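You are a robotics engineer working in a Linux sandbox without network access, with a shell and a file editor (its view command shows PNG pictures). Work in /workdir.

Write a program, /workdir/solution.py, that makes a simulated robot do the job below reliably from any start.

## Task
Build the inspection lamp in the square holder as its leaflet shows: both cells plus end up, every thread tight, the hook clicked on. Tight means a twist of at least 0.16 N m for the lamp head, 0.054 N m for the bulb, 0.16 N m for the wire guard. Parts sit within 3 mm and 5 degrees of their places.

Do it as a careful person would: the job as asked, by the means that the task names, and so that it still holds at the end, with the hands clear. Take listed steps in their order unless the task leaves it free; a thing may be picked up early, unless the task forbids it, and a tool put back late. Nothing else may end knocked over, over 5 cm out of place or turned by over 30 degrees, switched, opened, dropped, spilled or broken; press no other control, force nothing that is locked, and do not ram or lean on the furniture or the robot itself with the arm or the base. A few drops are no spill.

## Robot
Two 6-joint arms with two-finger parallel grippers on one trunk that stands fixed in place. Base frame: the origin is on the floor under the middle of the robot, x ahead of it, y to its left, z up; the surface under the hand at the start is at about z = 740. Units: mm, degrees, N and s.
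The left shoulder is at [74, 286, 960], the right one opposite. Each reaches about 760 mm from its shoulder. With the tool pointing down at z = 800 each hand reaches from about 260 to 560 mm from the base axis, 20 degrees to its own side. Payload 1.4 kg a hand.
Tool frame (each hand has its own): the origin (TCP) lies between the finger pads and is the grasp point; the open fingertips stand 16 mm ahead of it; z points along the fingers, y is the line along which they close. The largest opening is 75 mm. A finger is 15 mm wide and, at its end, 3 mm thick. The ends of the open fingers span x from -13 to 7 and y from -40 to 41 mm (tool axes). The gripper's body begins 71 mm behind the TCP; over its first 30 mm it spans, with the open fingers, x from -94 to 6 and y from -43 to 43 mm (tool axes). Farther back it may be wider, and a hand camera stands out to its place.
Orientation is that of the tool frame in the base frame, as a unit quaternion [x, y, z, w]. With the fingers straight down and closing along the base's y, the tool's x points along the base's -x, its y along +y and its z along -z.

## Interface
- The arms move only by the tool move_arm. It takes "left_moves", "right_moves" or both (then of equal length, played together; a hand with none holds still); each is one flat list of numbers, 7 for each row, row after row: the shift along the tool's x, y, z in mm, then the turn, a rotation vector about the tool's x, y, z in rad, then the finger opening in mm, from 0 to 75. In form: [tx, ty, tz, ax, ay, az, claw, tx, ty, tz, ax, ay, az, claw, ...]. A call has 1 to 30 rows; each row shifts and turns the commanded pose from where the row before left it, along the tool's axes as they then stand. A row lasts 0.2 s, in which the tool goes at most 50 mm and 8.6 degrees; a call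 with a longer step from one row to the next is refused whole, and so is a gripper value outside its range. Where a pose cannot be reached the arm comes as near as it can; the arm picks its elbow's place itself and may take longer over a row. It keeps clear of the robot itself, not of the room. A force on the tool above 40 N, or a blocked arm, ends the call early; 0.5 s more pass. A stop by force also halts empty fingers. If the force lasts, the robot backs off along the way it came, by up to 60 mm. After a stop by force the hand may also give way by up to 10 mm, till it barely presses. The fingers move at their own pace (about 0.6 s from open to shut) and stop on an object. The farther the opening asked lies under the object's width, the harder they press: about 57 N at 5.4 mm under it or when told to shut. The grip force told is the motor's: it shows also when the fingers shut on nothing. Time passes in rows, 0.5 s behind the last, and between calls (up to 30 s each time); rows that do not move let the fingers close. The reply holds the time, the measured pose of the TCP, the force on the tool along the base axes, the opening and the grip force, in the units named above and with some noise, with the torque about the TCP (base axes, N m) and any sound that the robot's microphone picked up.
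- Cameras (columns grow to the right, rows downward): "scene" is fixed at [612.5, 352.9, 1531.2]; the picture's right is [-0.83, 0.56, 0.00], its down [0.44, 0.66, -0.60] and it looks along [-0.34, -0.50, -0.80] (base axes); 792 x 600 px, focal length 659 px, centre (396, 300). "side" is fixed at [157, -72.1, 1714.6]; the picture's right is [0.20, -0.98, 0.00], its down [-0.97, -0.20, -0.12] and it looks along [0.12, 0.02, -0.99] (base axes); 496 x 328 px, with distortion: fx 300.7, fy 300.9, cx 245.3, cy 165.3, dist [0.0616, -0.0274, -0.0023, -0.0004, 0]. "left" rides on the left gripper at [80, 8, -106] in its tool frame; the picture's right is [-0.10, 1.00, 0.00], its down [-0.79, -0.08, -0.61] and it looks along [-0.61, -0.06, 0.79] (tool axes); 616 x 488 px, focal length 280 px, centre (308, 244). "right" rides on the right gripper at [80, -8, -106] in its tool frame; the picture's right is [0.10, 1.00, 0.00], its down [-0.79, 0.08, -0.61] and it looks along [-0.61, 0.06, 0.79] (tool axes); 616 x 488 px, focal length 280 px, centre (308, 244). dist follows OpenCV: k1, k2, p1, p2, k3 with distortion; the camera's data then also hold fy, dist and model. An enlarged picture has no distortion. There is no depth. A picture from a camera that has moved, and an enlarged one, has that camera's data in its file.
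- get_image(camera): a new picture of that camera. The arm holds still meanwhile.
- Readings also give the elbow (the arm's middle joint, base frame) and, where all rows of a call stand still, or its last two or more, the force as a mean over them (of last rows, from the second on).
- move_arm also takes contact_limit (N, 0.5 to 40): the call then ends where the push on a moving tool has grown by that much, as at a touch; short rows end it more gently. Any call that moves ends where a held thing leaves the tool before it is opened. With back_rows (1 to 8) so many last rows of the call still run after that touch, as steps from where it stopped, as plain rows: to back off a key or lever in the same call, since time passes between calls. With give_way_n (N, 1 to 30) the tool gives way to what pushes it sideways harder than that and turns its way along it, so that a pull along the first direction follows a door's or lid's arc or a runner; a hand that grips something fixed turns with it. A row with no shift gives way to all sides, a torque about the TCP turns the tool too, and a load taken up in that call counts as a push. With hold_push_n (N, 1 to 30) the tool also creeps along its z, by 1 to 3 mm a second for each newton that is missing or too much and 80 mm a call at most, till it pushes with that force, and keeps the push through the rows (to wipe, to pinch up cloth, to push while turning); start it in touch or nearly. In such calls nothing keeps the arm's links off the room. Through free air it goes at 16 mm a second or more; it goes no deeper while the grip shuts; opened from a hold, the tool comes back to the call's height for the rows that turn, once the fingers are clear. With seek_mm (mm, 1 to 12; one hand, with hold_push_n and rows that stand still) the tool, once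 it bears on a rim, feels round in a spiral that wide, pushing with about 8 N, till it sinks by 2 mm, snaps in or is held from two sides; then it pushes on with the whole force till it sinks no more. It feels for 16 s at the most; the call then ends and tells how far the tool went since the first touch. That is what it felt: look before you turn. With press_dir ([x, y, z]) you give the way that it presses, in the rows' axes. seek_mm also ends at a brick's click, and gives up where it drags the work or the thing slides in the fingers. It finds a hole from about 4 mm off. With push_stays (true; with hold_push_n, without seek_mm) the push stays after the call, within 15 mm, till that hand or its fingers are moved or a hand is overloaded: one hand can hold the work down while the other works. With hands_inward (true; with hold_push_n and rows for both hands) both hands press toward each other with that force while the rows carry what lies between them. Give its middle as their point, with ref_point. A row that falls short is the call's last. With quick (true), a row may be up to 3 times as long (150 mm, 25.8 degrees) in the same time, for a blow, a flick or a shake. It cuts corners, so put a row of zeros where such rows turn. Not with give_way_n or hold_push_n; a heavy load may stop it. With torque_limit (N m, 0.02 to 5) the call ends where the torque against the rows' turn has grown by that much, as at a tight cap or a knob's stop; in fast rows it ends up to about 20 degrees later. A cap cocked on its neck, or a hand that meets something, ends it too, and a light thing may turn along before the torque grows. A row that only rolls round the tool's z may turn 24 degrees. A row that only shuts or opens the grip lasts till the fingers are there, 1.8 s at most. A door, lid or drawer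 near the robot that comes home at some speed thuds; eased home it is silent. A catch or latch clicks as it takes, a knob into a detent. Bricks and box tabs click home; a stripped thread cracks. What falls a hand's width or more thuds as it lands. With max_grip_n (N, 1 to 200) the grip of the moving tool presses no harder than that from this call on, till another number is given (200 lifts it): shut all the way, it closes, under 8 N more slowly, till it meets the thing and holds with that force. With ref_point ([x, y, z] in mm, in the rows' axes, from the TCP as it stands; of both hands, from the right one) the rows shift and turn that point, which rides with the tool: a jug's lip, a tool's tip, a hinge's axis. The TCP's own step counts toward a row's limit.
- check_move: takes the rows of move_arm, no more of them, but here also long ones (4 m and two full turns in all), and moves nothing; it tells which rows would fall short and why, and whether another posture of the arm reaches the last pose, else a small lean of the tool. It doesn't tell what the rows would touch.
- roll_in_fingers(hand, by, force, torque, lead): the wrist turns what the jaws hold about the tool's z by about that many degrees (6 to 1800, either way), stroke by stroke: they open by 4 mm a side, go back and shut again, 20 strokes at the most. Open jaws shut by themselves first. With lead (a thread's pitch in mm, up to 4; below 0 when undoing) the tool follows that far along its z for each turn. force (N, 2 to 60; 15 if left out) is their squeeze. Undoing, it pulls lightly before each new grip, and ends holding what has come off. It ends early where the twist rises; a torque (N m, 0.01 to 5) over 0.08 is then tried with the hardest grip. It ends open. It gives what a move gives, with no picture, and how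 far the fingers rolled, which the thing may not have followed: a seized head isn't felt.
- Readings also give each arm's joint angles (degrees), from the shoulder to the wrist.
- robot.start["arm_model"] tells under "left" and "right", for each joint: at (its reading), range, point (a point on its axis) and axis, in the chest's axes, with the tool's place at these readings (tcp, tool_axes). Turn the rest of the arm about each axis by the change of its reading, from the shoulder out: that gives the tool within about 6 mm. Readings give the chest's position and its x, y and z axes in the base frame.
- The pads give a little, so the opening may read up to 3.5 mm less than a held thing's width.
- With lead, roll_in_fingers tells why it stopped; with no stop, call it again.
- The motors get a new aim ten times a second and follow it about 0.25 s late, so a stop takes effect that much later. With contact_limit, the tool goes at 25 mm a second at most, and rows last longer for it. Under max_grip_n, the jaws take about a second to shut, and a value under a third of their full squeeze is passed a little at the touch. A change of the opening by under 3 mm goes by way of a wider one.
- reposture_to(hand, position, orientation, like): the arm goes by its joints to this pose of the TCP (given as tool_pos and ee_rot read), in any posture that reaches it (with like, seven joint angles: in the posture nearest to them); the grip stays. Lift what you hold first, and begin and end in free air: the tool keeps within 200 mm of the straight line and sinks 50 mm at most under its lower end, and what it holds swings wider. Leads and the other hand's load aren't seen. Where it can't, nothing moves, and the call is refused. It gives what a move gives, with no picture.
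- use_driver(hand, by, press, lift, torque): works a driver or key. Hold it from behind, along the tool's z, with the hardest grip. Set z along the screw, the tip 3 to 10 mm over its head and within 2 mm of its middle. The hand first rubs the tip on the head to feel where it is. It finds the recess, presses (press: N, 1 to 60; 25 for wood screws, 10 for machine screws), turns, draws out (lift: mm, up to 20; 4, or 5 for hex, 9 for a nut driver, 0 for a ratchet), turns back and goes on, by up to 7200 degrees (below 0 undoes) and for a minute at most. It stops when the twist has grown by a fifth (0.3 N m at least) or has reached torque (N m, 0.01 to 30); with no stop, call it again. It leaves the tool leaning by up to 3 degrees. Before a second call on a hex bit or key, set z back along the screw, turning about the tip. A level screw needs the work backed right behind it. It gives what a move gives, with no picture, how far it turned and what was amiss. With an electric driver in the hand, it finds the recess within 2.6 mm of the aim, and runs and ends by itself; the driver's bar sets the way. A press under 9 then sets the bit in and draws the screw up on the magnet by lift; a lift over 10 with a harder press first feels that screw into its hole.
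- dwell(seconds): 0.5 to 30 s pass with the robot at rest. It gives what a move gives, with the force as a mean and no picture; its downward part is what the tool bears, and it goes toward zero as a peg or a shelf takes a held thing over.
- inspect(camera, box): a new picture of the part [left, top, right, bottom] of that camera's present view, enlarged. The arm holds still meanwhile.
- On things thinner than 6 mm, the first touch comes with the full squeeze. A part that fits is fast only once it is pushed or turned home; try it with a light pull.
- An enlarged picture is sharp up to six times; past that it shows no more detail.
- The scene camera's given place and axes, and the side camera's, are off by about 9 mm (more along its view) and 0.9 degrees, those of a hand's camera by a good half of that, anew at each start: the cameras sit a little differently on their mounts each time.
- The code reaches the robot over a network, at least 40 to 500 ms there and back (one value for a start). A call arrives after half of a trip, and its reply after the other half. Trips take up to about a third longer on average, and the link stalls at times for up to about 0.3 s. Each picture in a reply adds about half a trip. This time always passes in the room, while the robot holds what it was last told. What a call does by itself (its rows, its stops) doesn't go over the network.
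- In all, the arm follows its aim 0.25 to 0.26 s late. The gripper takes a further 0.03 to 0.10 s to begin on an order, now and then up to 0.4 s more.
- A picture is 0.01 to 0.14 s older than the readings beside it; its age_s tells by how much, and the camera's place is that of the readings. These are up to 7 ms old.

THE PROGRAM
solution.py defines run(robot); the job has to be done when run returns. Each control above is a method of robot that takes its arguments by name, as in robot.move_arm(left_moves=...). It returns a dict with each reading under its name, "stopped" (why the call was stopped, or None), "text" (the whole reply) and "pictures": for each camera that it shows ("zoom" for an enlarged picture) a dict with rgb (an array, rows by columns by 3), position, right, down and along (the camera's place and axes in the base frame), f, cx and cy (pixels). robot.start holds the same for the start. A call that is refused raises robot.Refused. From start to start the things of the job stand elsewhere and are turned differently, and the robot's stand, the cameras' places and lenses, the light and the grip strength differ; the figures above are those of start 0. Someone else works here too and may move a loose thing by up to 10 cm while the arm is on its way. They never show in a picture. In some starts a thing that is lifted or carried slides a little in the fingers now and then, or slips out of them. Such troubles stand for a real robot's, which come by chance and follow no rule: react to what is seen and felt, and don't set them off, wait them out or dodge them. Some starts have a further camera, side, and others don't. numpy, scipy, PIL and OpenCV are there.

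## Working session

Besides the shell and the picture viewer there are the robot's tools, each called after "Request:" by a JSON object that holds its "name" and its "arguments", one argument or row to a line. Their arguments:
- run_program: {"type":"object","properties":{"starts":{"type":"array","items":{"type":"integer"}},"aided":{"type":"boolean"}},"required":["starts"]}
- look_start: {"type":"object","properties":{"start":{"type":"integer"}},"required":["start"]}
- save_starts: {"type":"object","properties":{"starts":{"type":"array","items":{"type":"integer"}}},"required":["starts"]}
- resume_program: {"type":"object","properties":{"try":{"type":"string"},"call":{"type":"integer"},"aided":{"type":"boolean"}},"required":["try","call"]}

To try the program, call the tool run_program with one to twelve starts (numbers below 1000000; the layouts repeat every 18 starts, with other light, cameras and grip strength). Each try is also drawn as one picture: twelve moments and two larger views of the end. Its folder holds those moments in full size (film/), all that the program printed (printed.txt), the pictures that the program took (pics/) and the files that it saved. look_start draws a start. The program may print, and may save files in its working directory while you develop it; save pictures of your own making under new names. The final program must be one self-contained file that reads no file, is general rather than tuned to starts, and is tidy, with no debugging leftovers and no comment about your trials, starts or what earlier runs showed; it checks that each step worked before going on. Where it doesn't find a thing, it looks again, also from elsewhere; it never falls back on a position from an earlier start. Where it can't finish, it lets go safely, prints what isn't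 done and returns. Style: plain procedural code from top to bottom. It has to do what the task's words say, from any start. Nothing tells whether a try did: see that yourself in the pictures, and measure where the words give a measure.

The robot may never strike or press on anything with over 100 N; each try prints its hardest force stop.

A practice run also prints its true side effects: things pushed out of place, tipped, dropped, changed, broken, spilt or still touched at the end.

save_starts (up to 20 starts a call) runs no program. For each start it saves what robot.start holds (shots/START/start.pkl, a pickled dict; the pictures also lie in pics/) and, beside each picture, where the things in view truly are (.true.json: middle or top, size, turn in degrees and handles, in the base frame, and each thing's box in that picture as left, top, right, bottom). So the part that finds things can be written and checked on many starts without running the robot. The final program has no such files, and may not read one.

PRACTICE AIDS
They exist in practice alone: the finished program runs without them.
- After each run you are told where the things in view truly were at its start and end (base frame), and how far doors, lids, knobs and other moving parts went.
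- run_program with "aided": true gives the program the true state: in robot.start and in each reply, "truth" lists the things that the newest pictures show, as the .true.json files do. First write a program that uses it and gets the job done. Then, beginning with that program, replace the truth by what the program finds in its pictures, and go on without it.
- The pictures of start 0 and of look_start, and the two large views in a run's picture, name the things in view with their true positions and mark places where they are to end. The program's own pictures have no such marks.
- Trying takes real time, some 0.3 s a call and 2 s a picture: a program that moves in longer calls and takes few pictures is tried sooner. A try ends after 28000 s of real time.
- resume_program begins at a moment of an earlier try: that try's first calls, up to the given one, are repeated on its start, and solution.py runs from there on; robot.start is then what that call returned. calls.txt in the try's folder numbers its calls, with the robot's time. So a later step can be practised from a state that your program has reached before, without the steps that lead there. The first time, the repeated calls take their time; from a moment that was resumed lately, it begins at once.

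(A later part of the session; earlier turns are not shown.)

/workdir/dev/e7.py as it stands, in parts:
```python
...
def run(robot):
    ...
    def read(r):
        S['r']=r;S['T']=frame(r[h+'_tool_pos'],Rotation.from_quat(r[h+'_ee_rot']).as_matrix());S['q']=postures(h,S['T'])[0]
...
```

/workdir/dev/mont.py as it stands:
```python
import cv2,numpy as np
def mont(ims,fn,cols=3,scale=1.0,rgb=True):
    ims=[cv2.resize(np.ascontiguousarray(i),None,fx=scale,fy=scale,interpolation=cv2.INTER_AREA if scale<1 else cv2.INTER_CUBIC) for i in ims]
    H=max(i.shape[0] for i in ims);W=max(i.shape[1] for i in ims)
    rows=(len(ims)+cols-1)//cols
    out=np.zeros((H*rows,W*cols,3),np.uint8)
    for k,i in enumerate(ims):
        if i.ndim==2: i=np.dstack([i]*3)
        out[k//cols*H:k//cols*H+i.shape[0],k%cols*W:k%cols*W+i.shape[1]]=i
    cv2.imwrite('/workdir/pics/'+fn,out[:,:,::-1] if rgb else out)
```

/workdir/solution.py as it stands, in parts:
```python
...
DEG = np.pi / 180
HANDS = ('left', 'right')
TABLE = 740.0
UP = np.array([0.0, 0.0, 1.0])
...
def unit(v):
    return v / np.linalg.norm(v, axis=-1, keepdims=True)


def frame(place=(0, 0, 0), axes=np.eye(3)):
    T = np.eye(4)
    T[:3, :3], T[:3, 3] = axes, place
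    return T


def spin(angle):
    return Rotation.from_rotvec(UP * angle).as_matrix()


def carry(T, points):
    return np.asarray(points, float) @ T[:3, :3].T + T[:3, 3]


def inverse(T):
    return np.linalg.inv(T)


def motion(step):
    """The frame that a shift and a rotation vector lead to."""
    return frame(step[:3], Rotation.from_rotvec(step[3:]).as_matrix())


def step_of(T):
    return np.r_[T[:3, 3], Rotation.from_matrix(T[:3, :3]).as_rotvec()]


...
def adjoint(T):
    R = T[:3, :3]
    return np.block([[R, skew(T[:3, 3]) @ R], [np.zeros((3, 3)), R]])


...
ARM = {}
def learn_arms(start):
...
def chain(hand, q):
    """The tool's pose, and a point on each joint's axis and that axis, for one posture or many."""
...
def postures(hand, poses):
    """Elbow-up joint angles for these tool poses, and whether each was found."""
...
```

View /workdir/pics/a.png

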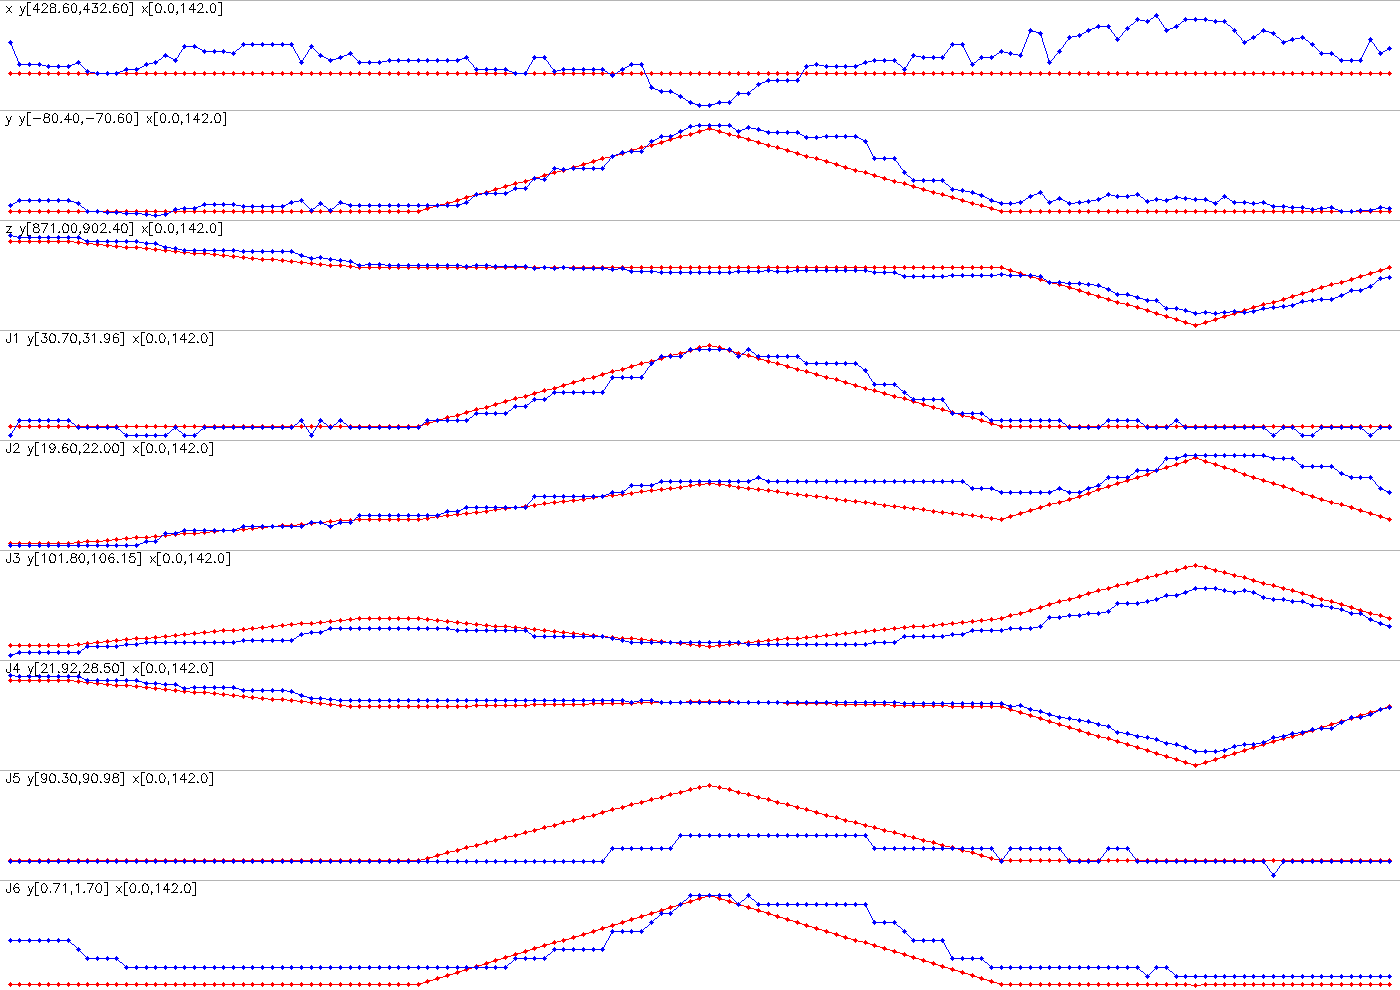

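```bash
cd /workdir/dev; python3 -c "
import pickle;from mont import mont
L=pickle.load(open('../runs/006_start5/log.pkl','rb'))['log']
print([(l['tag'],l['cam'],l['box'],l['read'][l['cam']+'_gripper_width'] if l['cam'] in ('left','right') else 0) for l in L])
mont([l['pic']['rgb'] for l in L[:6]],'a.png',3,.8)
"
```

```text
[('own 75', 'right', [200, 150, 416, 321], 75.1), ('own 40', 'right', [200, 150, 416, 321], 40.0), ('ownfull 40', 'right', None, 40.0), ('own 0', 'right', [200, 150, 416, 321], 0.0), ('own 75', 'left', [200, 150, 416, 321], 75.1), ('own 40', 'left', [200, 150, 416, 321], 40.0), ('ownfull 40', 'left', None, 40.0), ('own 0', 'left', [200, 150, 416, 321], 0.0), ('full', 'scene', None, 0), ('g 0 75', 'scene', [np.float64(268.77639886447673), np.float64(70.47421393156321), np.float64(558.7763988644767), np.float64(290.4742139315632)], 0), ('g 45 75', 'scene', [np.float64(263.79859276894166), np.float64(78.02763286179655), np.float64(553.7985927689417), np.float64(298.0276328617965)], 0), ('g 90 75', 'scene', [np.float64(267.0295819652416), np.float64(82.5190794057475), np.float64(557.0295819652416), np.float64(302.5190794057475)], 0), ('g -45 75', 'scene', [np.float64(269.0662236600032), np.float64(74.93885320545076), np.float64(559.0662236600032), np.float64(294.93885320545076)], 0), ('g 90 20', 'scene', [np.float64(268.4022151451496), np.float64(77.54335243396116), np.float64(558.4022151451496), np.float64(297.54335243396116)], 0), ('g -80 20', 'scene', [np.float64(273.67685268333696), np.float64(73.57581327323092), np.float64(563.676852683337), np.float64(293.5758132732309)], 0), ('g 0 20', 'scene', [np.float64(265.45993944082323), np.float64(73.72478241325877), np.float64(555.4599394408233), np.float64(293.72478241325877)], 0)]
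```

View /workdir/pics/a.png

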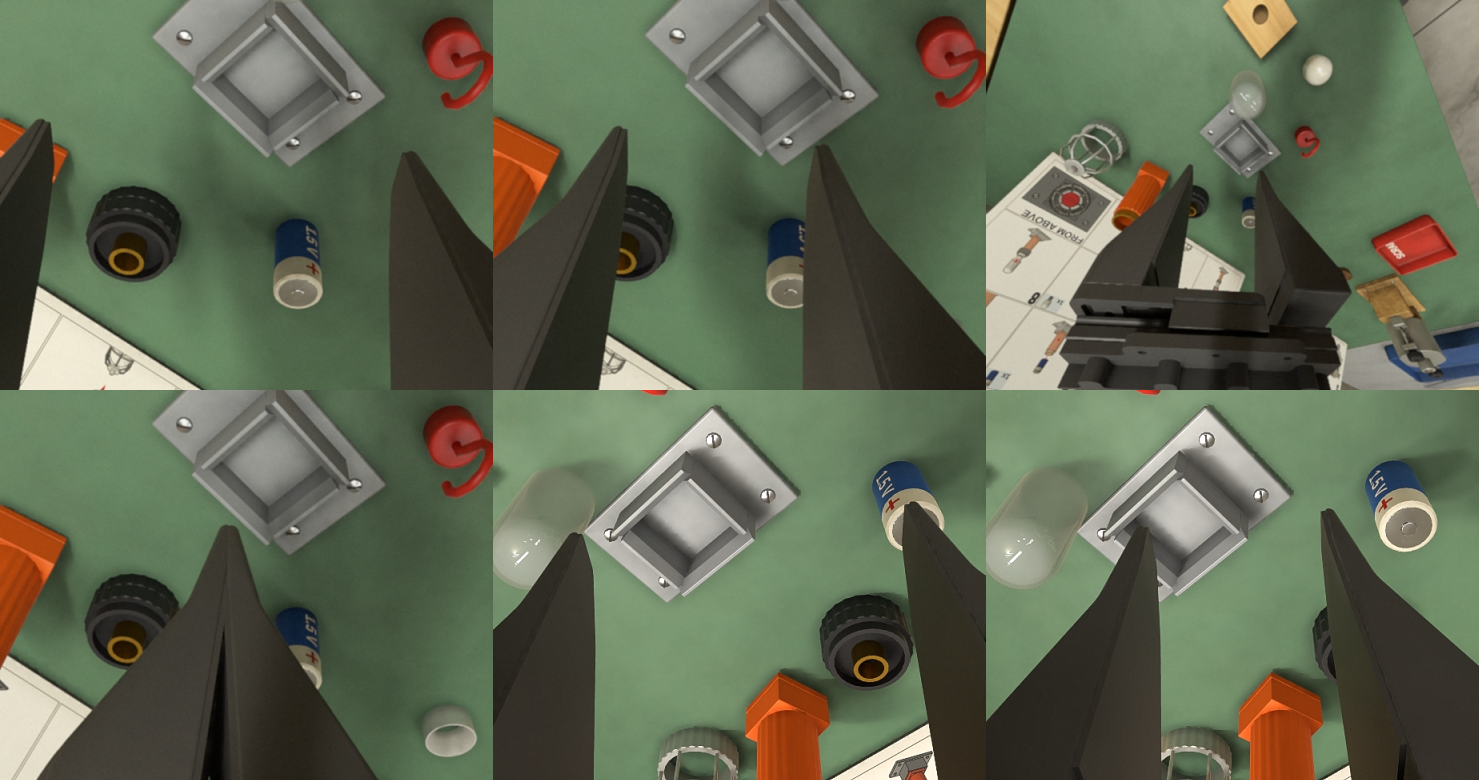

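```bash
cd /workdir/src && cat > c_shapes.py <<'EOF'

# ---------------------------------------------------------------- shapes

def turned(section, rings=(), rough=0.04, clear=False):
    """A solid of revolution. Its (radius, height) section runs anticlockwise; rough is its doubt."""
    section, filled = np.array(section, float), np.zeros((1300, 400), np.uint8)
    if not clear:
        cv2.fillPoly(filled, [np.round(section * 10 + (0, 30)).astype(np.int32)], 1)
    return dict(section=section, rings=rings, rough=rough, filled=cv2.erode(filled, np.ones((5, 5), np.uint8)))


def hull(corners, lines=(), rough=0.15):
    return dict(planes=np.unique(ConvexHull(corners).equations.round(4), axis=0), lines=lines, rough=rough)


def block(x, y, low, high):
    c = np.array([(i, j, k) for i in (-x, x) for j in (-y, y) for k in (low, high)])
    return hull(c, [(c[i], c[i | bit]) for i in range(8) for bit in (1, 2, 4) if not i & bit])


def wire(path, radius, rough=0.3):
    return dict(path=np.array(path, float), radius=radius, rough=rough)


def arc(x, z, across, tall, first, last, n=9):
    return [(x + across * np.cos(a), z + tall * np.sin(a)) for a in np.linspace(first, last, n) * DEG]


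def holder_walls():
    section = [(19.6, 4.7), (25.4, 4.7), (25.4, 28.7), (23.5, 28.7), (19.6, 23.0)]
    walls = []
    for k, half in enumerate((25.4, 19.6, 25.4, 19.6)):
        a, b = (np.array([(x, y, z) for x, z in section]) @ spin(90 * DEG * k).T for y in (-half, half))
        walls.append(hull(np.r_[a, b], list(zip(a, b)) + ([] if k % 2 else [a[1:3], b[1:3]])))
    return walls


def fingers(opening):
    """Both fingers and the gripper's body, in the tool's frame."""
    rim = np.array(FINGER_RIM)
    plate = np.array([(7, 0, 16), (-8.5, 0, 16), (7, 2.5, 16), (-8.5, 2.5, 16), (7, 7.5, -11), (-28, 7.5, -11)])
    root = np.array([(7, 0, -8), (-27, 0, -8), (7, 7, -8), (7, 2, -62), (7, 27, -62), (-80, 2, -62), (-80, 27, -62)])
    solids = [hull([(x, y, z) for x in (-90, 7) for y in (-45, 45) for z in (-60, -92)]),
              hull([(x, y, z) for x in (-72, -16) for y in (-28, 28) for z in (-92, -200)])]
    for side in (-1, 1):
        line, tip, base = ((points + (0, opening / 2, 0)) * (1, side, 1) for points in (rim, plate, root))
        solids += [hull(tip), hull(base), wire(line, 0, 0.1)]
    return solids


FINGER_RIM = [(7, 14, -28), (7, 7.5, -11), (7, 4.5, 3), (7, 2.5, 16), (7, 0, 16), (-8.5, 0, 16), (-24, 0, -4.5)]

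SHAPE = dict(
    holder=[block(31.6, 49.7, 0, 4.7)] + holder_walls(),
    stand=[block(21.9, 28.0, 0, 20.6), wire([(x, y, 20.6) for x, y in arc(0, 0, 7.4, 7.4, 0, 360, 13)], 0)],
    handle=[block(18.85, 18.85, 1.5, 26.8),
            turned([(13.5, 26.8), (18.4, 26.8), (18.4, 99.2), (13.5, 99.2)], rough=0.3),
            turned([(13.53, 99.2), (16.19, 99.2), (16.19, 108.6), (13.53, 108.6)])],
    cell=[turned([(0, 0), (12, 0), (13.05, 1.05), (13.05, 47.8), (12, 48.85), (0, 48.85)],
                 [(13.05, 34), (10.43, 48.85)])],
    head=[turned([(0, 0), (25.7, 0), (25.7, 21.7), (0, 21.7)], rough=0.4),
          turned([(19.62, 21.7), (22.56, 21.7), (22.56, 28.6), (19.62, 28.6)]),
          turned([(7.11, 21.7), (9.53, 21.7), (9.53, 35.63), (7.11, 35.63)])],
    reflector=[turned([(10.24, 0), (16.04, 0), (16.04, 15.96), (15.09, 15.96), (10.24, 1)])],
    bulb=[turned([(0, 0), (3.8, 0), (6.78, 3.4), (6.78, 14.7), (7.8, 17.6), (10.8, 22.4), (12.47, 25.7)]
                 + arc(0, 40.2, 12.47, 10.3, 0, 90))],
    globe=[turned([(0, 0), (18.94, 0)] + arc(0, 51, 18.94, 18, 0, 90, 10), clear=True)],
    guard=[turned([(22.8, 0), (26.8, 0), (26.8, 18), (22.8, 18)], rough=0.3),
           turned([(0, 76.2), (10.84, 76.2), (10.84, 79.7), (3.92, 79.7), (3.92, 85.8), (2.9, 86.8), (0, 86.8)]),
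           wire([(x, y, 44.9) for x, y in arc(0, 0, 25.8, 25.8, 0, 360, 13)], 1.24, 0.5)]
    + [wire(np.array([(24.84, 0, 18), (24.84, 0, 59.85), (19, 0, 71.9), (10.9, 0, 76.4)]) @ spin(60 * DEG * k).T, 1.24)
       for k in range(6)],
    hook=[turned([(0, 0), (11, 0), (11.81, .8), (11.81, 16.6), (11, 17.36), (0, 17.36)]),
          wire([(0, 0, 17.4), (0, 0, 24.6)] + [(x, 0, z) for x, z in arc(0, 40.8, 11.96, 11.96, -50, 190)], 2.06)])


def dotted(a, b, spacing):
    a, b = np.asarray(a, float), np.asarray(b, float)
    n = max(1, round(np.linalg.norm(b - a) / spacing))
    return a + np.outer((np.arange(n) + .5) / n, b - a), np.tile(unit(b - a), (n, 1))


def edges_of(solid, eye, spacing):
    """The lines that a solid shows to an eye, each as points and tangents."""
    if 'lines' in solid:
        return [dotted(a, b, spacing) for a, b in solid['lines']]
    if 'path' in solid:
        sides = (-solid['radius'], solid['radius']) if solid['radius'] else (0,)
        pieces = [(a, b, unit(np.cross(b - a, eye - a))) for a, b in zip(solid['path'], solid['path'][1:])]
        return [dotted(a + s * out, b + s * out, spacing) for a, b, out in pieces for s in sides]
    section, after = solid['section'], np.roll(solid['section'], -1, 0)
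    distance, bearing = np.hypot(eye[0], eye[1]), np.arctan2(eye[1], eye[0])
    normals = unit(after - section)[:, ::-1] * (1, -1)
    lines, circles = [], [(r, z, None) for r, z in solid['rings']]
    for i, ((r, z), (next_r, next_z), (out, up)) in enumerate(zip(section, after, normals)):
        grazing = (r - up / out * (eye[2] - z)) / distance if out > 1e-6 else 1
        for a in (np.arccos(grazing) * np.array([1, -1]) + bearing if abs(grazing) < 1 else ()):
            u = np.array([np.cos(a), np.sin(a)])
            lines.append(dotted([*u * r, z], [*u * next_r, next_z], spacing))
        if r > 1e-6:
            circles.append((r, z, None if normals[i] @ normals[i - 1] < .5 else normals[[i - 1, i]]))
    for r, z, faces in circles:
        n = max(6, int(np.pi * r / spacing))
        for a in (np.arange(2 * n).reshape(2, n) + .5) * np.pi / n - np.pi / 2:
            if faces is not None:
                front = [out * (distance * np.cos(a) - r) + up * (eye[2] - z) > 0 for out, up in faces]
                a = a[front[0] != front[1]]
            c, s = np.cos(a + bearing), np.sin(a + bearing)
            lines.append((np.c_[r * c, r * s, 0 * c + z], np.c_[-s, c, 0 * c]))
    return lines


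def inside(solid, points):
    if 'planes' in solid:
        return (points @ solid['planes'][:, :3].T + solid['planes'][:, 3]).max(-1) < -.25
    row = np.clip(points[..., 2] * 10 + 30.5, 0, 1299).astype(int)
    column = np.clip(np.hypot(points[..., 0], points[..., 1]) * 10 + .5, 0, 399).astype(int)
    return solid['filled'][row, column] > 0


RAY = np.r_[np.arange(.7, 20, .7), np.arange(20, 110, 2), np.arange(110, 260, 12)]


def outline(shape, T, spacing, others=()):
    """The edge points that a camera sees of a shape at T: place, tangent, line number and doubt."""
    eye = inverse(T)[:3, 3]
    lines = [(*line, solid['rough']) for solid in shape for line in edges_of(solid, eye, spacing)]
    dots = np.vstack([np.c_[p, t, np.tile((k, rough), (len(p), 1))] for k, (p, t, rough) in enumerate(lines)])
    rays = dots[:, None, :3] + unit(eye - dots[:, :3])[:, None] * RAY[:, None]
    rays = rays[:, RAY < np.linalg.norm(eye) - 40]
    seen = np.ones(len(dots), bool)
    for solids, U in [(shape, T), *others]:
        local = carry(inverse(U) @ T, rays)
        for solid in solids:
            if 'path' not in solid:
                seen[seen] = ~inside(solid, local[seen]).any(1)
    return dots[seen]

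EOF
cat > d_filter.py <<'EOF'

# ---------------------------------------------------------------- what is where: a Kalman filter

BODY = {}
STATE = {}
SLOP = np.array([.12, .12, .12, .2, .25, .15]) * DEG


def add_body(name, parent, pose, doubt, kind=None):
    """Enter a body anew, with its pose in its parent's frame and the doubt along its own axes."""
    slot = BODY[name]['slot'] if name in BODY else len(STATE['cov']) + np.arange(len(doubt))
    STATE['cov'] = cov = np.pad(STATE['cov'], (0, max(0, slot[-1] + 1 - len(STATE['cov']))))
    cov[slot], cov[:, slot] = 0, 0
    cov[slot, slot] = np.square(doubt)
    BODY[name] = dict(parent=parent, pose=pose, slot=slot, kind=kind or name.split()[0])


def doubts(across, up, tilt, yaw):
    return np.array([across, across, up, tilt * DEG, tilt * DEG, yaw * DEG])


def loosen(name, doubt):
    slot = BODY[name]['slot']
    STATE['cov'][slot, slot] += np.square(doubt)


def true_joints(hand):
    return ARM[hand]['q'] + BODY[hand]['pose'].reshape(2, 6).sum(0)


def pose_of(name):
    if name is None:
        return np.eye(4)
    if name in HANDS:
        return chain(name, true_joints(name))[0]
    return pose_of(BODY[name]['parent']) @ BODY[name]['pose']


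def place_of(name):
    return pose_of(name)[:3, 3]


def sway(name):
    """How a body moves in the room with each number of the filter's state."""
    if name is None:
        return np.zeros((6, len(STATE['cov'])))
    J = sway(BODY[name]['parent'])
    if name in HANDS:
        _, points, axes = chain(name, true_joints(name))
        J[:, BODY[name]['slot']] += np.tile(np.c_[np.cross(points, axes), axes].T, 2)
    else:
        J[:, BODY[name]['slot']] += adjoint(pose_of(name))
    return J


def relation(base, name):
    """A body's pose in another's frame, its derivative by the state, and its covariance."""
    T = pose_of(name)
    H = adjoint(inverse(T)) @ (sway(name) - sway(base))
    return inverse(pose_of(base)) @ T, H, H @ STATE['cov'] @ H.T


def absorb(base, name, found, weight, pull=np.zeros(6)):
    """Take in a measured pose of a body in another's frame."""
    cov, total = STATE['cov'], np.zeros(len(STATE['cov']))
    for _ in range(3):
        T, H, C = relation(base, name)
        gain = cov @ H.T @ inverse(np.eye(6) + weight @ C)
        change = gain @ (weight @ (step_of(inverse(T) @ found) + H @ total) + pull) - total
        total += change
        for key, body in BODY.items():
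            part = change[body['slot']]
            body['pose'] = body['pose'] + part if key in HANDS else body['pose'] @ motion(part)
    cov = cov - gain @ weight @ H @ cov
    STATE['cov'] = (cov + cov.T) / 2


def hand_over(name, parent, doubt):
    """A body now rides on another one."""
    T, H, _ = relation(parent, name)
    through = np.eye(len(STATE['cov']))
    through[BODY[name]['slot']] = H
    STATE['cov'] = through @ STATE['cov'] @ through.T
    BODY[name].update(parent=parent, pose=T)
    loosen(name, doubt)


def note_readings(reply):
    """Keep the arms' readings. The play of the joints is known the less the farther they went."""
    for hand in HANDS:
        arm = ARM[hand]
        T = frame(reply[hand + '_tool_pos'], Rotation.from_quat(reply[hand + '_ee_rot']).as_matrix())
        q = postures(hand, T)[0]
        went = np.abs(q - arm.get('q', q)) / DEG
        keep, slot = np.exp(-went / 1.5 - went.max() / 15 - .03), BODY[hand]['slot']
        STATE['cov'][slot[6:]] *= keep[:, None]
        STATE['cov'][:, slot[6:]] *= keep
        BODY[hand]['pose'][6:] *= keep
        loosen(hand, np.r_[np.full(6, .01 * DEG * np.sqrt(went.max())), SLOP * np.sqrt(1 - keep ** 2)])
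        arm.update(q=q, read=T, opening=reply[hand + '_gripper_width'], force=np.array(reply[hand + '_contact_force']))


def camera_pose(picture):
    axes = np.c_[picture['right'], picture['down'], picture['along']]
    return frame(picture['position'], Rotation.from_matrix(axes).as_matrix())


def begin(robot):
    start = robot.start
    learn_arms(start)
    BODY.clear()
    STATE.update(robot=robot, cov=np.zeros((0, 0)), lens={})
    add_body('table', None, frame(UP * TABLE), doubts(0, 2, .05, 0))
    for hand in HANDS:
        add_body(hand, None, np.zeros(12), np.r_[np.full(6, 2 * DEG), SLOP])
        add_body('fingers ' + hand, hand, np.eye(4), doubts(.1, .1, .1, .1))
    note_readings(start)
    for camera in (*HANDS, 'scene'):
        picture = start['pictures'][camera]
        STATE['lens'][camera] = view_of(camera, picture)
        if camera in HANDS:
            ARM[camera]['aim'] = ARM[camera]['read']
            mount = inverse(ARM[camera]['read']) @ camera_pose(picture)
            add_body('camera ' + camera, camera, mount, doubts(3, 6, .5, .5))
        else:
            add_body('camera ' + camera, None, camera_pose(picture), doubts(7, 12, .8, .8))

EOF
cat > e_vision.py <<'EOF'

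# ---------------------------------------------------------------- fitting outlines to pictures

def view_of(camera, picture):
    rgb = picture['rgb']
    return dict(camera='camera ' + camera, rgb=rgb, f=picture['f'], size=np.array(rgb.shape[1::-1]), maps={},
                centre=np.array([picture['cx'], picture['cy']]) - .5,
                tone=cv2.GaussianBlur(np.sqrt(rgb.astype(np.float32) + 8), (0, 0), .7))


def project(view, points):
    return points[..., :2] / np.maximum(points[..., 2:], 5) * view['f'] + view['centre']


def sample(image, uv):
    uv = uv.astype(np.float32)
    return cv2.remap(image, uv[..., 0], uv[..., 1], cv2.INTER_LINEAR, borderMode=cv2.BORDER_REPLICATE)


def in_picture(view, T, dots):
    """Where outline points fall, the normals there, and which of them the picture holds."""
    points = carry(T, dots[:, :3])
    uv = project(view, points)
    tangent = unit(project(view, points + dots[:, 3:6] @ T[:3, :3].T * .1) - uv + 1e-9)
    return uv, tangent[:, ::-1] * (1, -1), ((uv > 3) & (uv < view['size'] - 4)).all(1) & (points[:, 2] > 20)


def leverage(view, T, points, normals):
    """How far points go along these normals in the picture, for each small motion of their body."""
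    seen = carry(T, points)
    g = np.c_[normals, -(normals * seen[:, :2]).sum(1) / seen[:, 2]] * view['f'] / seen[:, 2:] @ T[:3, :3]
    return np.c_[g, np.cross(points, g)]


def edge_maps(view, shrink):
    """How much each pixel of the shrunk picture stands out as an edge, in eight directions."""
    if shrink not in view['maps']:
        tone = cv2.resize(view['tone'], None, fx=1 / shrink, fy=1 / shrink, interpolation=cv2.INTER_AREA)
        gx, gy = (cv2.Sobel(tone, cv2.CV_32F, i, 1 - i) / 4 for i in (1, 0))
        xx, xy, yy = ((a * b).sum(2) for a, b in ((gx, gx), (gx, gy), (gy, gy)))
        maps = []
        for a in np.arange(8) * np.pi / 8:
            c, s = float(np.cos(a)), float(np.sin(a))
            across = np.abs(c * c * xx + 2 * c * s * xy + s * s * yy)
            edge = np.tanh(np.sqrt(across) / 1.5) * (across / (xx + yy + 1e-3)) ** 2
            maps.append(cv2.GaussianBlur(edge, (0, 0), .9) - .7 * cv2.GaussianBlur(edge, (0, 0), 4))
        view['maps'][shrink] = np.array(maps)
    return view['maps'][shrink]


def direction_bins(normals):
    return np.round(np.arctan2(normals[..., 1], normals[..., 0]) * 8 / np.pi).astype(int) % 8


def guesses(view, T, C, dots, shrink, count=3):
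    """The likeliest poses within the doubt C, by sliding the outline over the picture."""
    middle = dots[:, :3].mean(0)
    G = leverage(view, T, np.array([middle, middle]), np.eye(2))
    spread = G @ C @ G.T + np.eye(2) * shrink ** 2
    gain = C @ G.T @ inverse(spread)
    reach = int(min(3.5 * np.sqrt(spread.diagonal().max()) / shrink, 90))
    shifts = np.stack(np.meshgrid(*[np.arange(-reach, reach + 1) * shrink] * 2), -1)
    unlikely = (shifts @ inverse(spread) * shifts).sum(-1)
    maps = np.pad(edge_maps(view, shrink), ((0, 0), (2 * reach,) * 2, (2 * reach,) * 2))
    values, vectors = np.linalg.eigh(C - gain @ G @ C)
    root = vectors * np.sqrt(np.abs(values))
    J = leverage(view, T, dots[:, :3], in_picture(view, T, dots)[1]) @ root / shrink
    tries = int(min(np.prod(1 + 2 * np.linalg.svd(J, compute_uv=False) / np.sqrt(len(J))), 80))
    found = []
    for z in np.r_[np.zeros((1, 6)), np.random.default_rng(0).normal(0, 1.2, (tries, 6))]:
        uv, normals, _ = in_picture(view, T @ motion(root @ z), dots)
        corner = np.round((uv + .5) / shrink - .5).astype(int) + reach
        near = ((corner >= 0) & (corner < np.array(maps.shape[:0:-1]) - 2 * reach)).all(1)
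        score = -.004 * (unlikely + z @ z)
        for k, (u, v) in zip(direction_bins(normals[near]), corner[near]):
            score += maps[k, v:v + 2 * reach + 1, u:u + 2 * reach + 1] / len(dots)
        best = np.unravel_index(score.argmax(), score.shape)
        found.append((score[best], root @ z + gain @ shifts[best]))
    return [T @ motion(step) for _, step in sorted(found, key=lambda f: -f[0])[:count]]


def nearest_edges(view, uv, normals, width):
    """The offset of the best edge across each outline point, and how clear that edge is."""
    reach = int(2 * width + 2)
    offsets = np.arange(-reach - 1, reach + 2)
    across = uv[:, None] + normals[:, None] * offsets[:, None]
    line = sum(sample(view['tone'], across + k * normals[:, None, ::-1] * (1, -1)) for k in (-1.5, 0, 1.5)) / 3
    slope = np.linalg.norm(line[:, 2:] - line[:, :-2], axis=2)
    before, here, after = slope[:, :-2], slope[:, 1:-1], slope[:, 2:]
    merit = ((here >= before) & (here > after)) * np.tanh(here / 1.5) * np.exp(-.5 * (offsets[2:-2] / width) ** 2)
    best = np.arange(len(uv)), merit.argmax(1)
    a, b, c = before[best], here[best], after[best]
    offset = offsets[2:-2][best[1]] + np.clip(.5 * (a - c) / np.minimum(a - 2 * b + c, -1e-6), -.5, .5)
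    return offset, np.clip((b - .2) / .5, 0, 1) * (merit[best] > 0)


def refine(view, prior, C, T, dots, widths):
    """Draw an outline onto the edges near it. Gives the pose, the evidence for it and the share that fits."""
    line, per_mm = dots[:, 6].astype(int), view['f'] / np.linalg.norm(carry(T, dots[:, :3].mean(0)))
    lines = (line == np.unique(line)[:, None]).astype(float)
    bias = np.hypot(dots[:, 7] * per_mm, .2)
    scatter = np.hypot(.5, .5 * bias)
    for width in widths:
        uv, normals, shown = in_picture(view, T, dots)
        offset, clear = nearest_edges(view, uv, normals, width)
        J, off, step = leverage(view, T, dots[:, :3], normals), step_of(inverse(prior) @ T), np.zeros(6)
        for _ in range(3):
            miss = (offset - J @ step) / np.hypot(.5 * width, bias)
            w = clear * shown / (1 + miss ** 2) ** 2 / (scatter ** 2 + (width - 1) ** 2)
            A = np.c_[J, offset]
            sums = lines @ (A * w[:, None])
            both = A.T @ (A * w[:, None]) - sums.T @ (sums / (lines @ w + (lines / bias ** 2).max(1))[:, None])
            weight, pull = both[:6, :6], both[:6, 6]
            step = np.linalg.solve(np.eye(6) + C @ weight, C @ pull - off)
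        T = T @ motion(step)
    fits = clear * shown * np.exp(-.5 * ((offset - J @ step) / np.hypot(.8, bias)) ** 2)
    odd = (off + step) @ np.linalg.solve(C + np.diag(doubts(.1, .1, .1, .1) ** 2), off + step)
    return dict(pose=T, weight=weight, pull=pull - weight @ step, odd=odd, shown=shown.sum(),
                share=fits.sum() / max(shown.sum(), 20))


def fit(view, shape, T, C, others=()):
    """The best fit of a shape that is expected at T in the camera's frame, or None if it is not in view."""
    per_mm = view['f'] / np.linalg.norm(T[:3, 3])
    dots = outline(shape, T, 3 / per_mm, others)
    uv, _, shown = in_picture(view, T, dots)
    if shown.sum() < 20:
        return None
    shrink = int(np.clip(np.ptp(uv[shown], axis=0).mean() / 80, 1, 4))
    dots = dots[shown][::1 + shown.sum() // 250]
    fits = [refine(view, T, C, guess, dots, (1 + shrink, 1 + shrink / 2, 1.5, 1))
            for guess in guesses(view, T, C, dots, shrink)]
    best = max(fits, key=lambda f: f['share'] - .004 * f['odd'])['pose']
    dots = outline(shape, best, 3 / per_mm, others)
    return refine(view, T, C, best, dots, (1.5, 1, 1)) if len(dots) >= 20 else None


def shape_of(name):
    body = BODY[name]
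    return fingers(ARM[body['parent']]['opening']) if body['kind'] == 'fingers' else SHAPE[body['kind']]


def in_the_way(camera, name):
    """The shapes that may hide a body from a camera, with their poses in its frame."""
    eye = inverse(pose_of(camera))
    sight, others = carry(eye, place_of(name) + 30 * UP), []
    for other, body in BODY.items():
        if other != name and (body['kind'] in SHAPE or body['kind'] == 'fingers'):
            T = eye @ pose_of(other)
            reach = 220 if body['kind'] == 'fingers' else 130
            if np.linalg.norm(np.cross(T[:3, 3], unit(sight))) < reach and T[2, 3] < sight[2] + reach:
                others.append((shape_of(other), T))
    return others


def measure(view, name, enough=.35):
    """Fit a body in a picture and, if it fits, tell the filter. Gives the share of its outline that fits."""
    T, _, C = relation(view['camera'], name)
    found = fit(view, shape_of(name), T, C, in_the_way(view['camera'], name))
    if found is None or found['odd'] > 40:
        return 0
    if found['share'] >= enough:
        absorb(view['camera'], name, found['pose'], found['weight'], found['pull'])
    return found['share']

EOF
cd ../dev; cat > dbg.py <<'EOF'
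np.set_printoptions(precision=2,suppress=True,linewidth=200)
def overlay(view,name=None,im=None,col=(255,0,255),shape=None,T=None,others=None):
    im=view['rgb'].copy() if im is None else im
    if T is None: T=relation(view['camera'],name)[0]
    if shape is None: shape=shape_of(name);others=in_the_way(view['camera'],name)
    dots=outline(shape,T,4*np.linalg.norm(T[:3,3])/view['f'],others or ())
    uv,_,ok=in_picture(view,T,dots)
    for u,v in np.round(uv[ok]).astype(int): im[v,u]=col
    return im
KEY={'lamp handle':'handle','dry cell':'cell','lamp head':'head','reflector':'reflector','bulb':'bulb','lamp globe':'globe','wire guard':'guard','swivel hook':'hook'}
EOF
cat > mk.sh <<'EOF'
#!/bin/sh
cd /workdir; cat src/*.py > dev/core.py; cat dev/core.py dev/dbg.py > dev/lib.py
if [ -n "$1" ]; then cat dev/lib.py dev/$1 > solution.py; fi
EOF
chmod +x mk.sh; ./mk.sh
cat > t10.py <<'EOF'
from lib import *
import lib,pickle,time
from mont import mont
from scipy.optimize import least_squares
class R: pass
obs=[]
for s in(5,8,17):
    L=pickle.load(open(f'../runs/006_start{s}/log.pkl','rb'))['log']
    for l in L:
        if l['tag'] in('own 75','own 40'):
            h=l['cam'];rd=l['read'];T=frame(rd[h+'_tool_pos'],Rotation.from_quat(rd[h+'_ee_rot']).as_matrix())
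            obs.append(dict(key=(s,h),view=view_of(h,l['pic']),M=inverse(camera_pose(l['pic']))@T,w=rd[h+'_gripper_width']))
print([inverse(o['M'])[:3,3] for o in obs[::2]])
rim=np.array([(7,14.5,-30),(7,10.5,-20),(7,7.2,-11),(7,5.6,-4),(7,4.2,6),(6.5,2.4,16),(6.5,0,16),(-7.5,0,16),(-11,0,10.5),(-24,0,-4.5),(-36,.5,-20)],float)
free=[(0,1),(1,1),(2,1),(3,1),(4,1),(5,1),(7,0),(8,0),(9,0),(10,0),(10,1),(9,1)]
keys=sorted({o['key'] for o in obs});X={k:np.eye(4) for k in keys}
def shp(rim,w): return [wire((rim+(0,w/2,0))*(1,s,1),0,.1) for s in(-1,1)]
for o in obs:
    A=adjoint(inverse(o['M']));C=A@np.diag(doubts(3,6,.5,.5)**2)@A.T
    f=fit(o['view'],shp(rim,o['w']),o['M'],C);print(o['key'],round(f['share'],2),round(f['odd'],1),step_of(o['M']@inverse(f['pose']))*[1,1,1,57,57,57])
    if o['w']>70: X[o['key']]=f['pose']@inverse(o['M'])
fr=np.linspace(.1,.9,7)[:,None]
def dots_of(rim,w):
    o=[]
    for s in(-1,1):
        r=(rim+(0,w/2,0))*(1,s,1)
        for a,b in zip(r,r[1:]): o.append(np.c_[a+fr*(b-a),np.tile(unit(b-a),(7,1))])
    return np.vstack(o)
for width in(5,3,2,1.5,1):
    tg=[]
    for o in obs:
        uv,n,ok=in_picture(o['view'],X[o['key']]@o['M'],dots_of(rim,o['w']));sh,cl=nearest_edges(o['view'],uv,n,width);tg.append((uv+n*sh[:,None],n,cl*ok))
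    def unpack(x):
        r=rim.copy()
        for k,ij in enumerate(free): r[ij]+=x[k]
        return r,{k:motion(x[len(free)+6*i:][:6]*[1,1,1,DEG,DEG,DEG])@X[k] for i,k in enumerate(keys)}
    def f(x):
        r,Y=unpack(x)
        return np.concatenate([((project(o['view'],carry(Y[o['key']]@o['M'],dots_of(r,o['w'])[:,:3]))-t)*n).sum(1)*w for o,(t,n,w) in zip(obs,tg)]+[step_of(Y[k])/doubts(3,6,.5,.5)*.7 for k in keys]+[x[:len(free)]*.3])
    s=least_squares(f,np.zeros(len(free)+6*len(keys)),loss='soft_l1',f_scale=.5);rim,X=unpack(s.x);print(width,np.median(abs(s.fun)))
print(rim.round(2).tolist())
for k in keys: print(k,step_of(inverse(X[k]))*[1,1,1,57,57,57])
mont([overlay(o['view'],shape=shp(rim,o['w']),T=X[o['key']]@o['M']) for o in obs[1::3]],'a.png',2)
EOF
python3 t10.py
```

```text
[array([  80.13,   -7.92, -105.67]), array([  80.09,    7.26, -107.1 ]), array([  80.24,   -8.27, -105.41]), array([  79.17,    7.38, -107.2 ]), array([  78.9 ,   -8.24, -106.  ]), array([  79.06,    7.98, -106.93])]
(5, 'right') 0.58 4.9 [ 3.65  0.72  8.23  0.55  0.3  -0.04]
(5, 'right') 0.66 9.8 [ 5.09  2.87  7.42  0.99 -0.42  0.03]
(5, 'left') 0.67 4.2 [-2.02  3.75 -3.42  0.56  0.43  0.02]
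(5, 'left') 0.7 6.1 [-0.69  4.89 -3.65  0.78 -0.02  0.44]
(8, 'right') 0.71 6.3 [-0.46  0.2  -4.6   0.65  1.03  0.04]
(8, 'right') 0.72 5.7 [ 1.18  1.12 -5.1   0.8   0.75  0.08]
(8, 'left') 0.68 3.7 [-0.85  2.35  4.94  0.37 -0.49  0.47]
(8, 'left') 0.68 4.4 [-1.48  3.43  4.32  0.69 -0.33  0.08]
(17, 'right') 0.7 1.6 [-0.34 -0.58  1.84  0.41  0.34 -0.32]
(17, 'right') 0.69 0.5 [ 0.53 -0.78  1.82  0.13  0.02 -0.27]
(17, 'left') 0.72 7.5 [ 0.09 -4.34 -3.71  0.78 -0.44  0.68]
(17, 'left') 0.72 5.3 [-1.56 -4.15 -4.15  0.73  0.19  0.32]
5 0.29375331235613955
3 0.2809663458842864
2 0.2691876542217095
1.5 0.2669516693735561
1 0.2600361427470952
[[7.0, 15.81, -30.0], [7.0, 11.49, -20.0], [7.0, 7.65, -11.0], [7.0, 6.3, -4.0], [7.0, 4.42, 6.0], [6.5, 2.86, 16.0], [6.5, 0.0, 16.0], [-3.79, 0.0, 16.0], [-9.6, 0.0, 10.5], [-21.59, 0.17, -4.5], [-35.83, 1.38, -20.0]]
(5, 'left') [-1.16  1.83 -5.67 -0.45  0.14  0.32]
(5, 'right') [ 3.71  0.5   5.72  0.04  0.24 -0.31]
(8, 'left') [-1.94 -0.4   2.68 -1.02 -0.15  0.04]
(8, 'right') [ 5.91 -2.17 -6.83 -0.52 -1.08  1.21]
(17, 'left') [-0.78 -8.43 -5.35 -0.96 -0.14  0.43]
(17, 'right') [ 1.12 -4.57 -0.28 -1.53 -0.17  0.04]
```

View /workdir/pics/a.png

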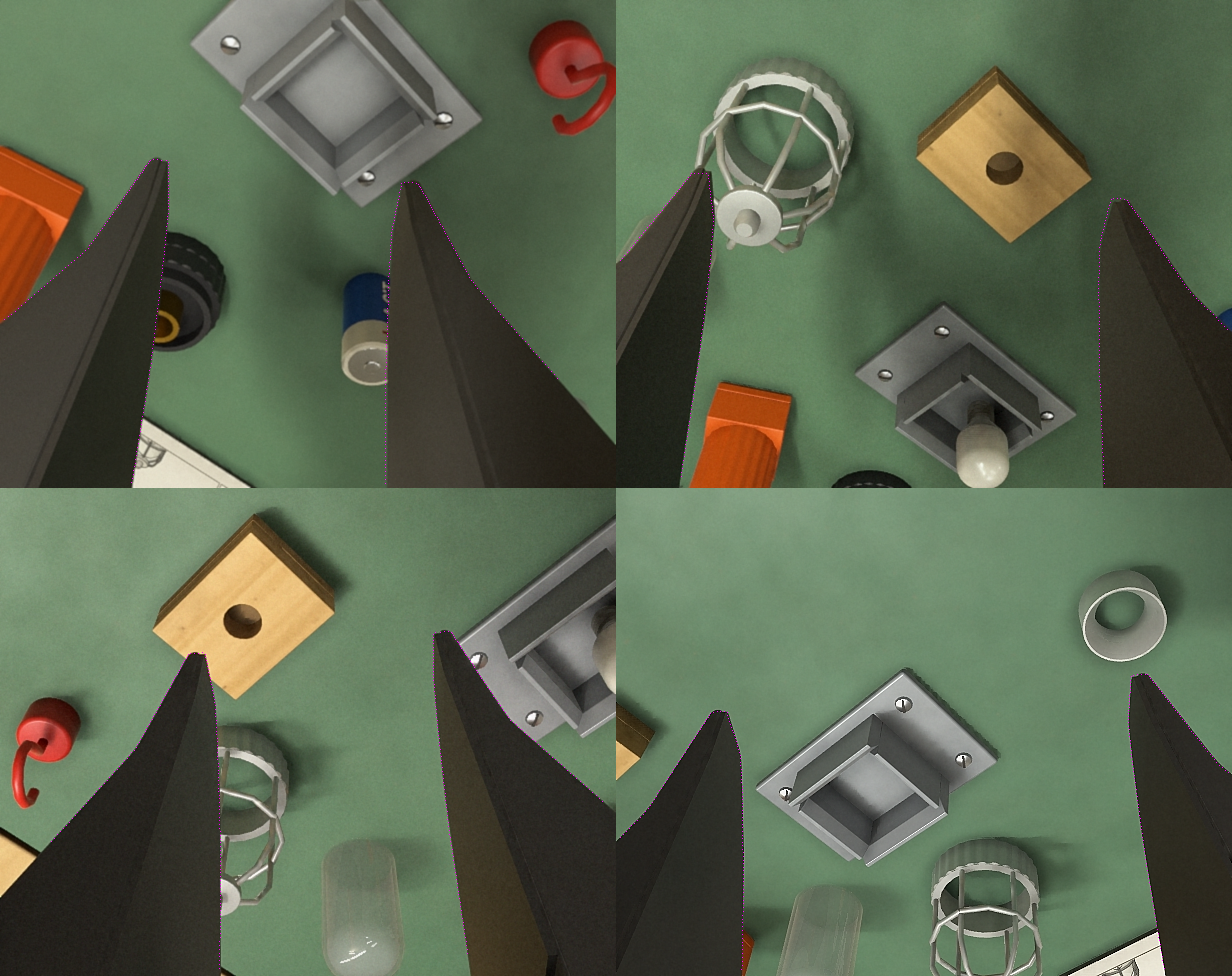

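```bash
cd /workdir/dev; cat > t11.py <<'EOF'
exec(open('t10.py').read().split("print([inverse")[0])
for s in range(18):
    st=pickle.load(open(f'../shots/{s}/start.pkl','rb'))
    for h in HANDS:
        T=frame(st[h+'_tool_pos'],Rotation.from_quat(st[h+'_ee_rot']).as_matrix())
        obs.append(dict(key=(s,h),view=view_of(h,st['pictures'][h]),M=inverse(camera_pose(st['pictures'][h]))@T,w=st[h+'_gripper_width']))
Ms=np.array([inverse(o['M'])[:3,3] for o in obs[12:]]);print(Ms[::2].mean(0),Ms[::2].std(0),Ms[1::2].mean(0),Ms[1::2].std(0))
nom={o['key']:o['M'] for o in obs[12:]}
for o in obs: o['M']=nom[o['key']]
rim=np.array([[7.0,20.3,-42],[7.0, 15.81, -30.0], [7.0, 7.65, -11.0], [7.0, 6.3, -4.0], [7.0, 4.42, 6.0], [6.5, 2.86, 16.0], [6.5, 0.0, 16.0], [-3.79, 0.0, 16.0], [-9.6, 0.0, 10.5], [-21.59, 0.17, -4.5], [-35.83, 1.38, -20.0]])
free=[(0,1),(1,1),(2,1),(2,2),(3,1),(4,1),(5,1),(5,2),(6,2),(7,0),(8,0),(9,0),(10,0),(10,1),(9,1)]
keys=sorted({o['key'] for o in obs});X={k:np.eye(4) for k in keys}
def shp(rim,w): return [wire((rim+(0,w/2,0))*(1,s,1),0,.1) for s in(-1,1)]
for o in obs[::-1]:
    A=adjoint(inverse(o['M']));C=A@np.diag(doubts(3,6,.5,.5)**2)@A.T
    f=fit(o['view'],shp(rim,o['w']),o['M'],C);o['sh']=f['share']
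    if o['w']>70: X[o['key']]=f['pose']@inverse(o['M'])
print([round(o['sh'],2) for o in obs])
fr=np.linspace(.1,.9,5)[:,None]
def dots_of(rim,w):
    o=[]
    for s in(-1,1):
        r=(rim+(0,w/2,0))*(1,s,1)
        a,b=r[:-1,None],r[1:,None];o.append(np.concatenate([a+fr*(b-a),unit(b-a)+0*fr],-1).reshape(-1,6))
    return np.vstack(o)
from scipy.sparse import lil_matrix
for width in(3,2,1.5,1):
    tg=[]
    for o in obs:
        uv,n,ok=in_picture(o['view'],X[o['key']]@o['M'],dots_of(rim,o['w']));sh,cl=nearest_edges(o['view'],uv,n,width);tg.append((uv+n*sh[:,None],n,cl*ok))
    nf=len(free)
    def unpack(x):
        r=rim.copy()
        for k,ij in enumerate(free): r[ij]+=x[k]
        return r,{k:motion(x[nf+6*i:][:6]*[1,1,1,DEG,DEG,DEG])@X[k] for i,k in enumerate(keys)}
    def f(x):
        r,Y=unpack(x)
        return np.concatenate([((project(o['view'],carry(Y[o['key']]@o['M'],dots_of(r,o['w'])[:,:3]))-t)*n).sum(1)*w for o,(t,n,w) in zip(obs,tg)]+[step_of(Y[k])/doubts(3,5,.5,.5)*.35 for k in keys]+[x[:nf]*.2])
    m=len(tg[0][0]);sp=np.zeros((m*len(obs)+6*len(keys)+nf,nf+6*len(keys)));sp[:,:nf]=1
    for i,o in enumerate(obs): k=keys.index(o['key']);sp[m*i:m*i+m,nf+6*k:nf+6*k+6]=1
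    for k in range(len(keys)): sp[m*len(obs)+6*k:][:6,nf+6*k:nf+6*k+6]=1
    s=least_squares(f,np.zeros(nf+6*len(keys)),loss='soft_l1',f_scale=.5,jac_sparsity=sp,max_nfev=30);rim,X=unpack(s.x);print(width,np.median(abs(s.fun)))
print(rim.round(2).tolist())
E=np.array([step_of(inverse(X[k]))*[1,1,1,57,57,57] for k in keys]);print(E.mean(0),E.std(0))
E=np.array([step_of(inverse(nom[k])@X[k]@nom[k])*[1,1,1,57,57,57] for k in keys]);print('tool',E.mean(0),E.std(0),E[::2].mean(0),E[1::2].mean(0))
EOF
time python3 t11.py
```

```text
[  79.69    7.77 -106.97] [0.46 0.4  0.28] [  79.56   -7.84 -105.63] [0.89 0.48 0.63]
[np.float64(0.94), np.float64(0.89), np.float64(0.96), np.float64(0.91), np.float64(0.96), np.float64(0.86), np.float64(0.95), np.float64(0.94), np.float64(0.95), np.float64(0.93), np.float64(0.96), np.float64(0.91), np.float64(0.97), np.float64(0.93), np.float64(0.95), np.float64(0.93), np.float64(0.98), np.float64(0.96), np.float64(0.96), np.float64(0.96), np.float64(0.93), np.float64(0.96), np.float64(0.93), np.float64(0.9), np.float64(0.95), np.float64(0.96), np.float64(0.96), np.float64(0.93), np.float64(0.96), np.float64(0.97), np.float64(0.96), np.float64(0.9), np.float64(0.93), np.float64(0.94), np.float64(0.88), np.float64(0.96), np.float64(0.96), np.float64(0.92), np.float64(0.97), np.float64(0.92), np.float64(0.93), np.float64(0.93), np.float64(0.92), np.float64(0.96), np.float64(0.94), np.float64(0.95), np.float64(0.97), np.float64(0.94)]
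3 0.1121340639663409
2 0.10308991130172565
1.5 0.10142280005395779
1 0.0997201300810576
[[7.0, 20.61, -42.0], [7.0, 15.56, -30.0], [7.0, 7.68, -11.29], [7.0, 6.28, -4.0], [7.0, 4.5, 6.0], [6.5, 2.84, 16.95], [6.5, 0.0, 15.81], [-3.6, 0.0, 16.0], [-9.27, 0.0, 10.5], [-21.84, 0.24, -4.5], [-36.02, 1.37, -20.0]]
[-0.18 -0.54  2.21 -0.06 -0.16  0.07] [3.3  2.75 6.98 0.32 0.38 0.29]
tool [ 1.    0.68 -1.99 -0.09  0.05 -0.15] [5.01 3.19 5.6  0.38 0.32 0.27] [ 2.25  1.1  -2.65 -0.16  0.05 -0.22] [-0.25  0.25 -1.32 -0.01  0.06 -0.09]
real	0m24.040s
user	0m23.744s
sys	0m0.412s
```

```bash
cd /workdir/dev; cat > t12.py <<'EOF'
from lib import *
import pickle
for run in('004_start1','004_start16','008_start15'):
    L=pickle.load(open(f'../runs/{run}/log.pkl','rb'))['log']
    st=pickle.load(open(f'../shots/{run.split("start")[1]}/start.pkl','rb'))
    for h in HANDS:
        o=[]
        for l in [dict(cam=h,read=st,pic=st['pictures'][h])]+L:
            if l['cam']==h:
                rd=l['read'];T=frame(rd[h+'_tool_pos'],Rotation.from_quat(rd[h+'_ee_rot']).as_matrix())
                M=inverse(T)@camera_pose(l['pic'])
                if not o: M0=M
                o.append(step_of(M@inverse(M0))*[1,1,1,57,57,57])
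        if len(o)>2: print(run,h,M0[:3,3],np.mean(o[1:],0),np.std(o[1:],0))
EOF
python3 t12.py
```

```text
004_start1 left [  79.07    8.11 -106.8 ] [-0.09 -0.18  0.18  0.05  0.03 -0.04] [0.17 0.18 0.16 0.03 0.04 0.04]
004_start1 right [  78.92   -7.31 -105.77] [ 0.28 -0.64  0.22  0.02  0.    0.04] [0.21 0.31 0.2  0.05 0.05 0.04]
004_start16 left [  80.25    7.41 -107.31] [-0.78 -0.24  0.33 -0.01  0.07  0.1 ] [0.18 0.13 0.16 0.04 0.05 0.03]
004_start16 right [  80.04   -8.55 -105.55] [ 0.37  0.54 -0.62 -0.02 -0.03 -0.01] [0.23 0.3  0.17 0.05 0.04 0.04]
008_start15 right [  80.3    -7.61 -105.61] [-0.05  0.22 -0.61  0.1  -0.1  -0.01] [0.17 0.17 0.12 0.04 0.04 0.03]
```

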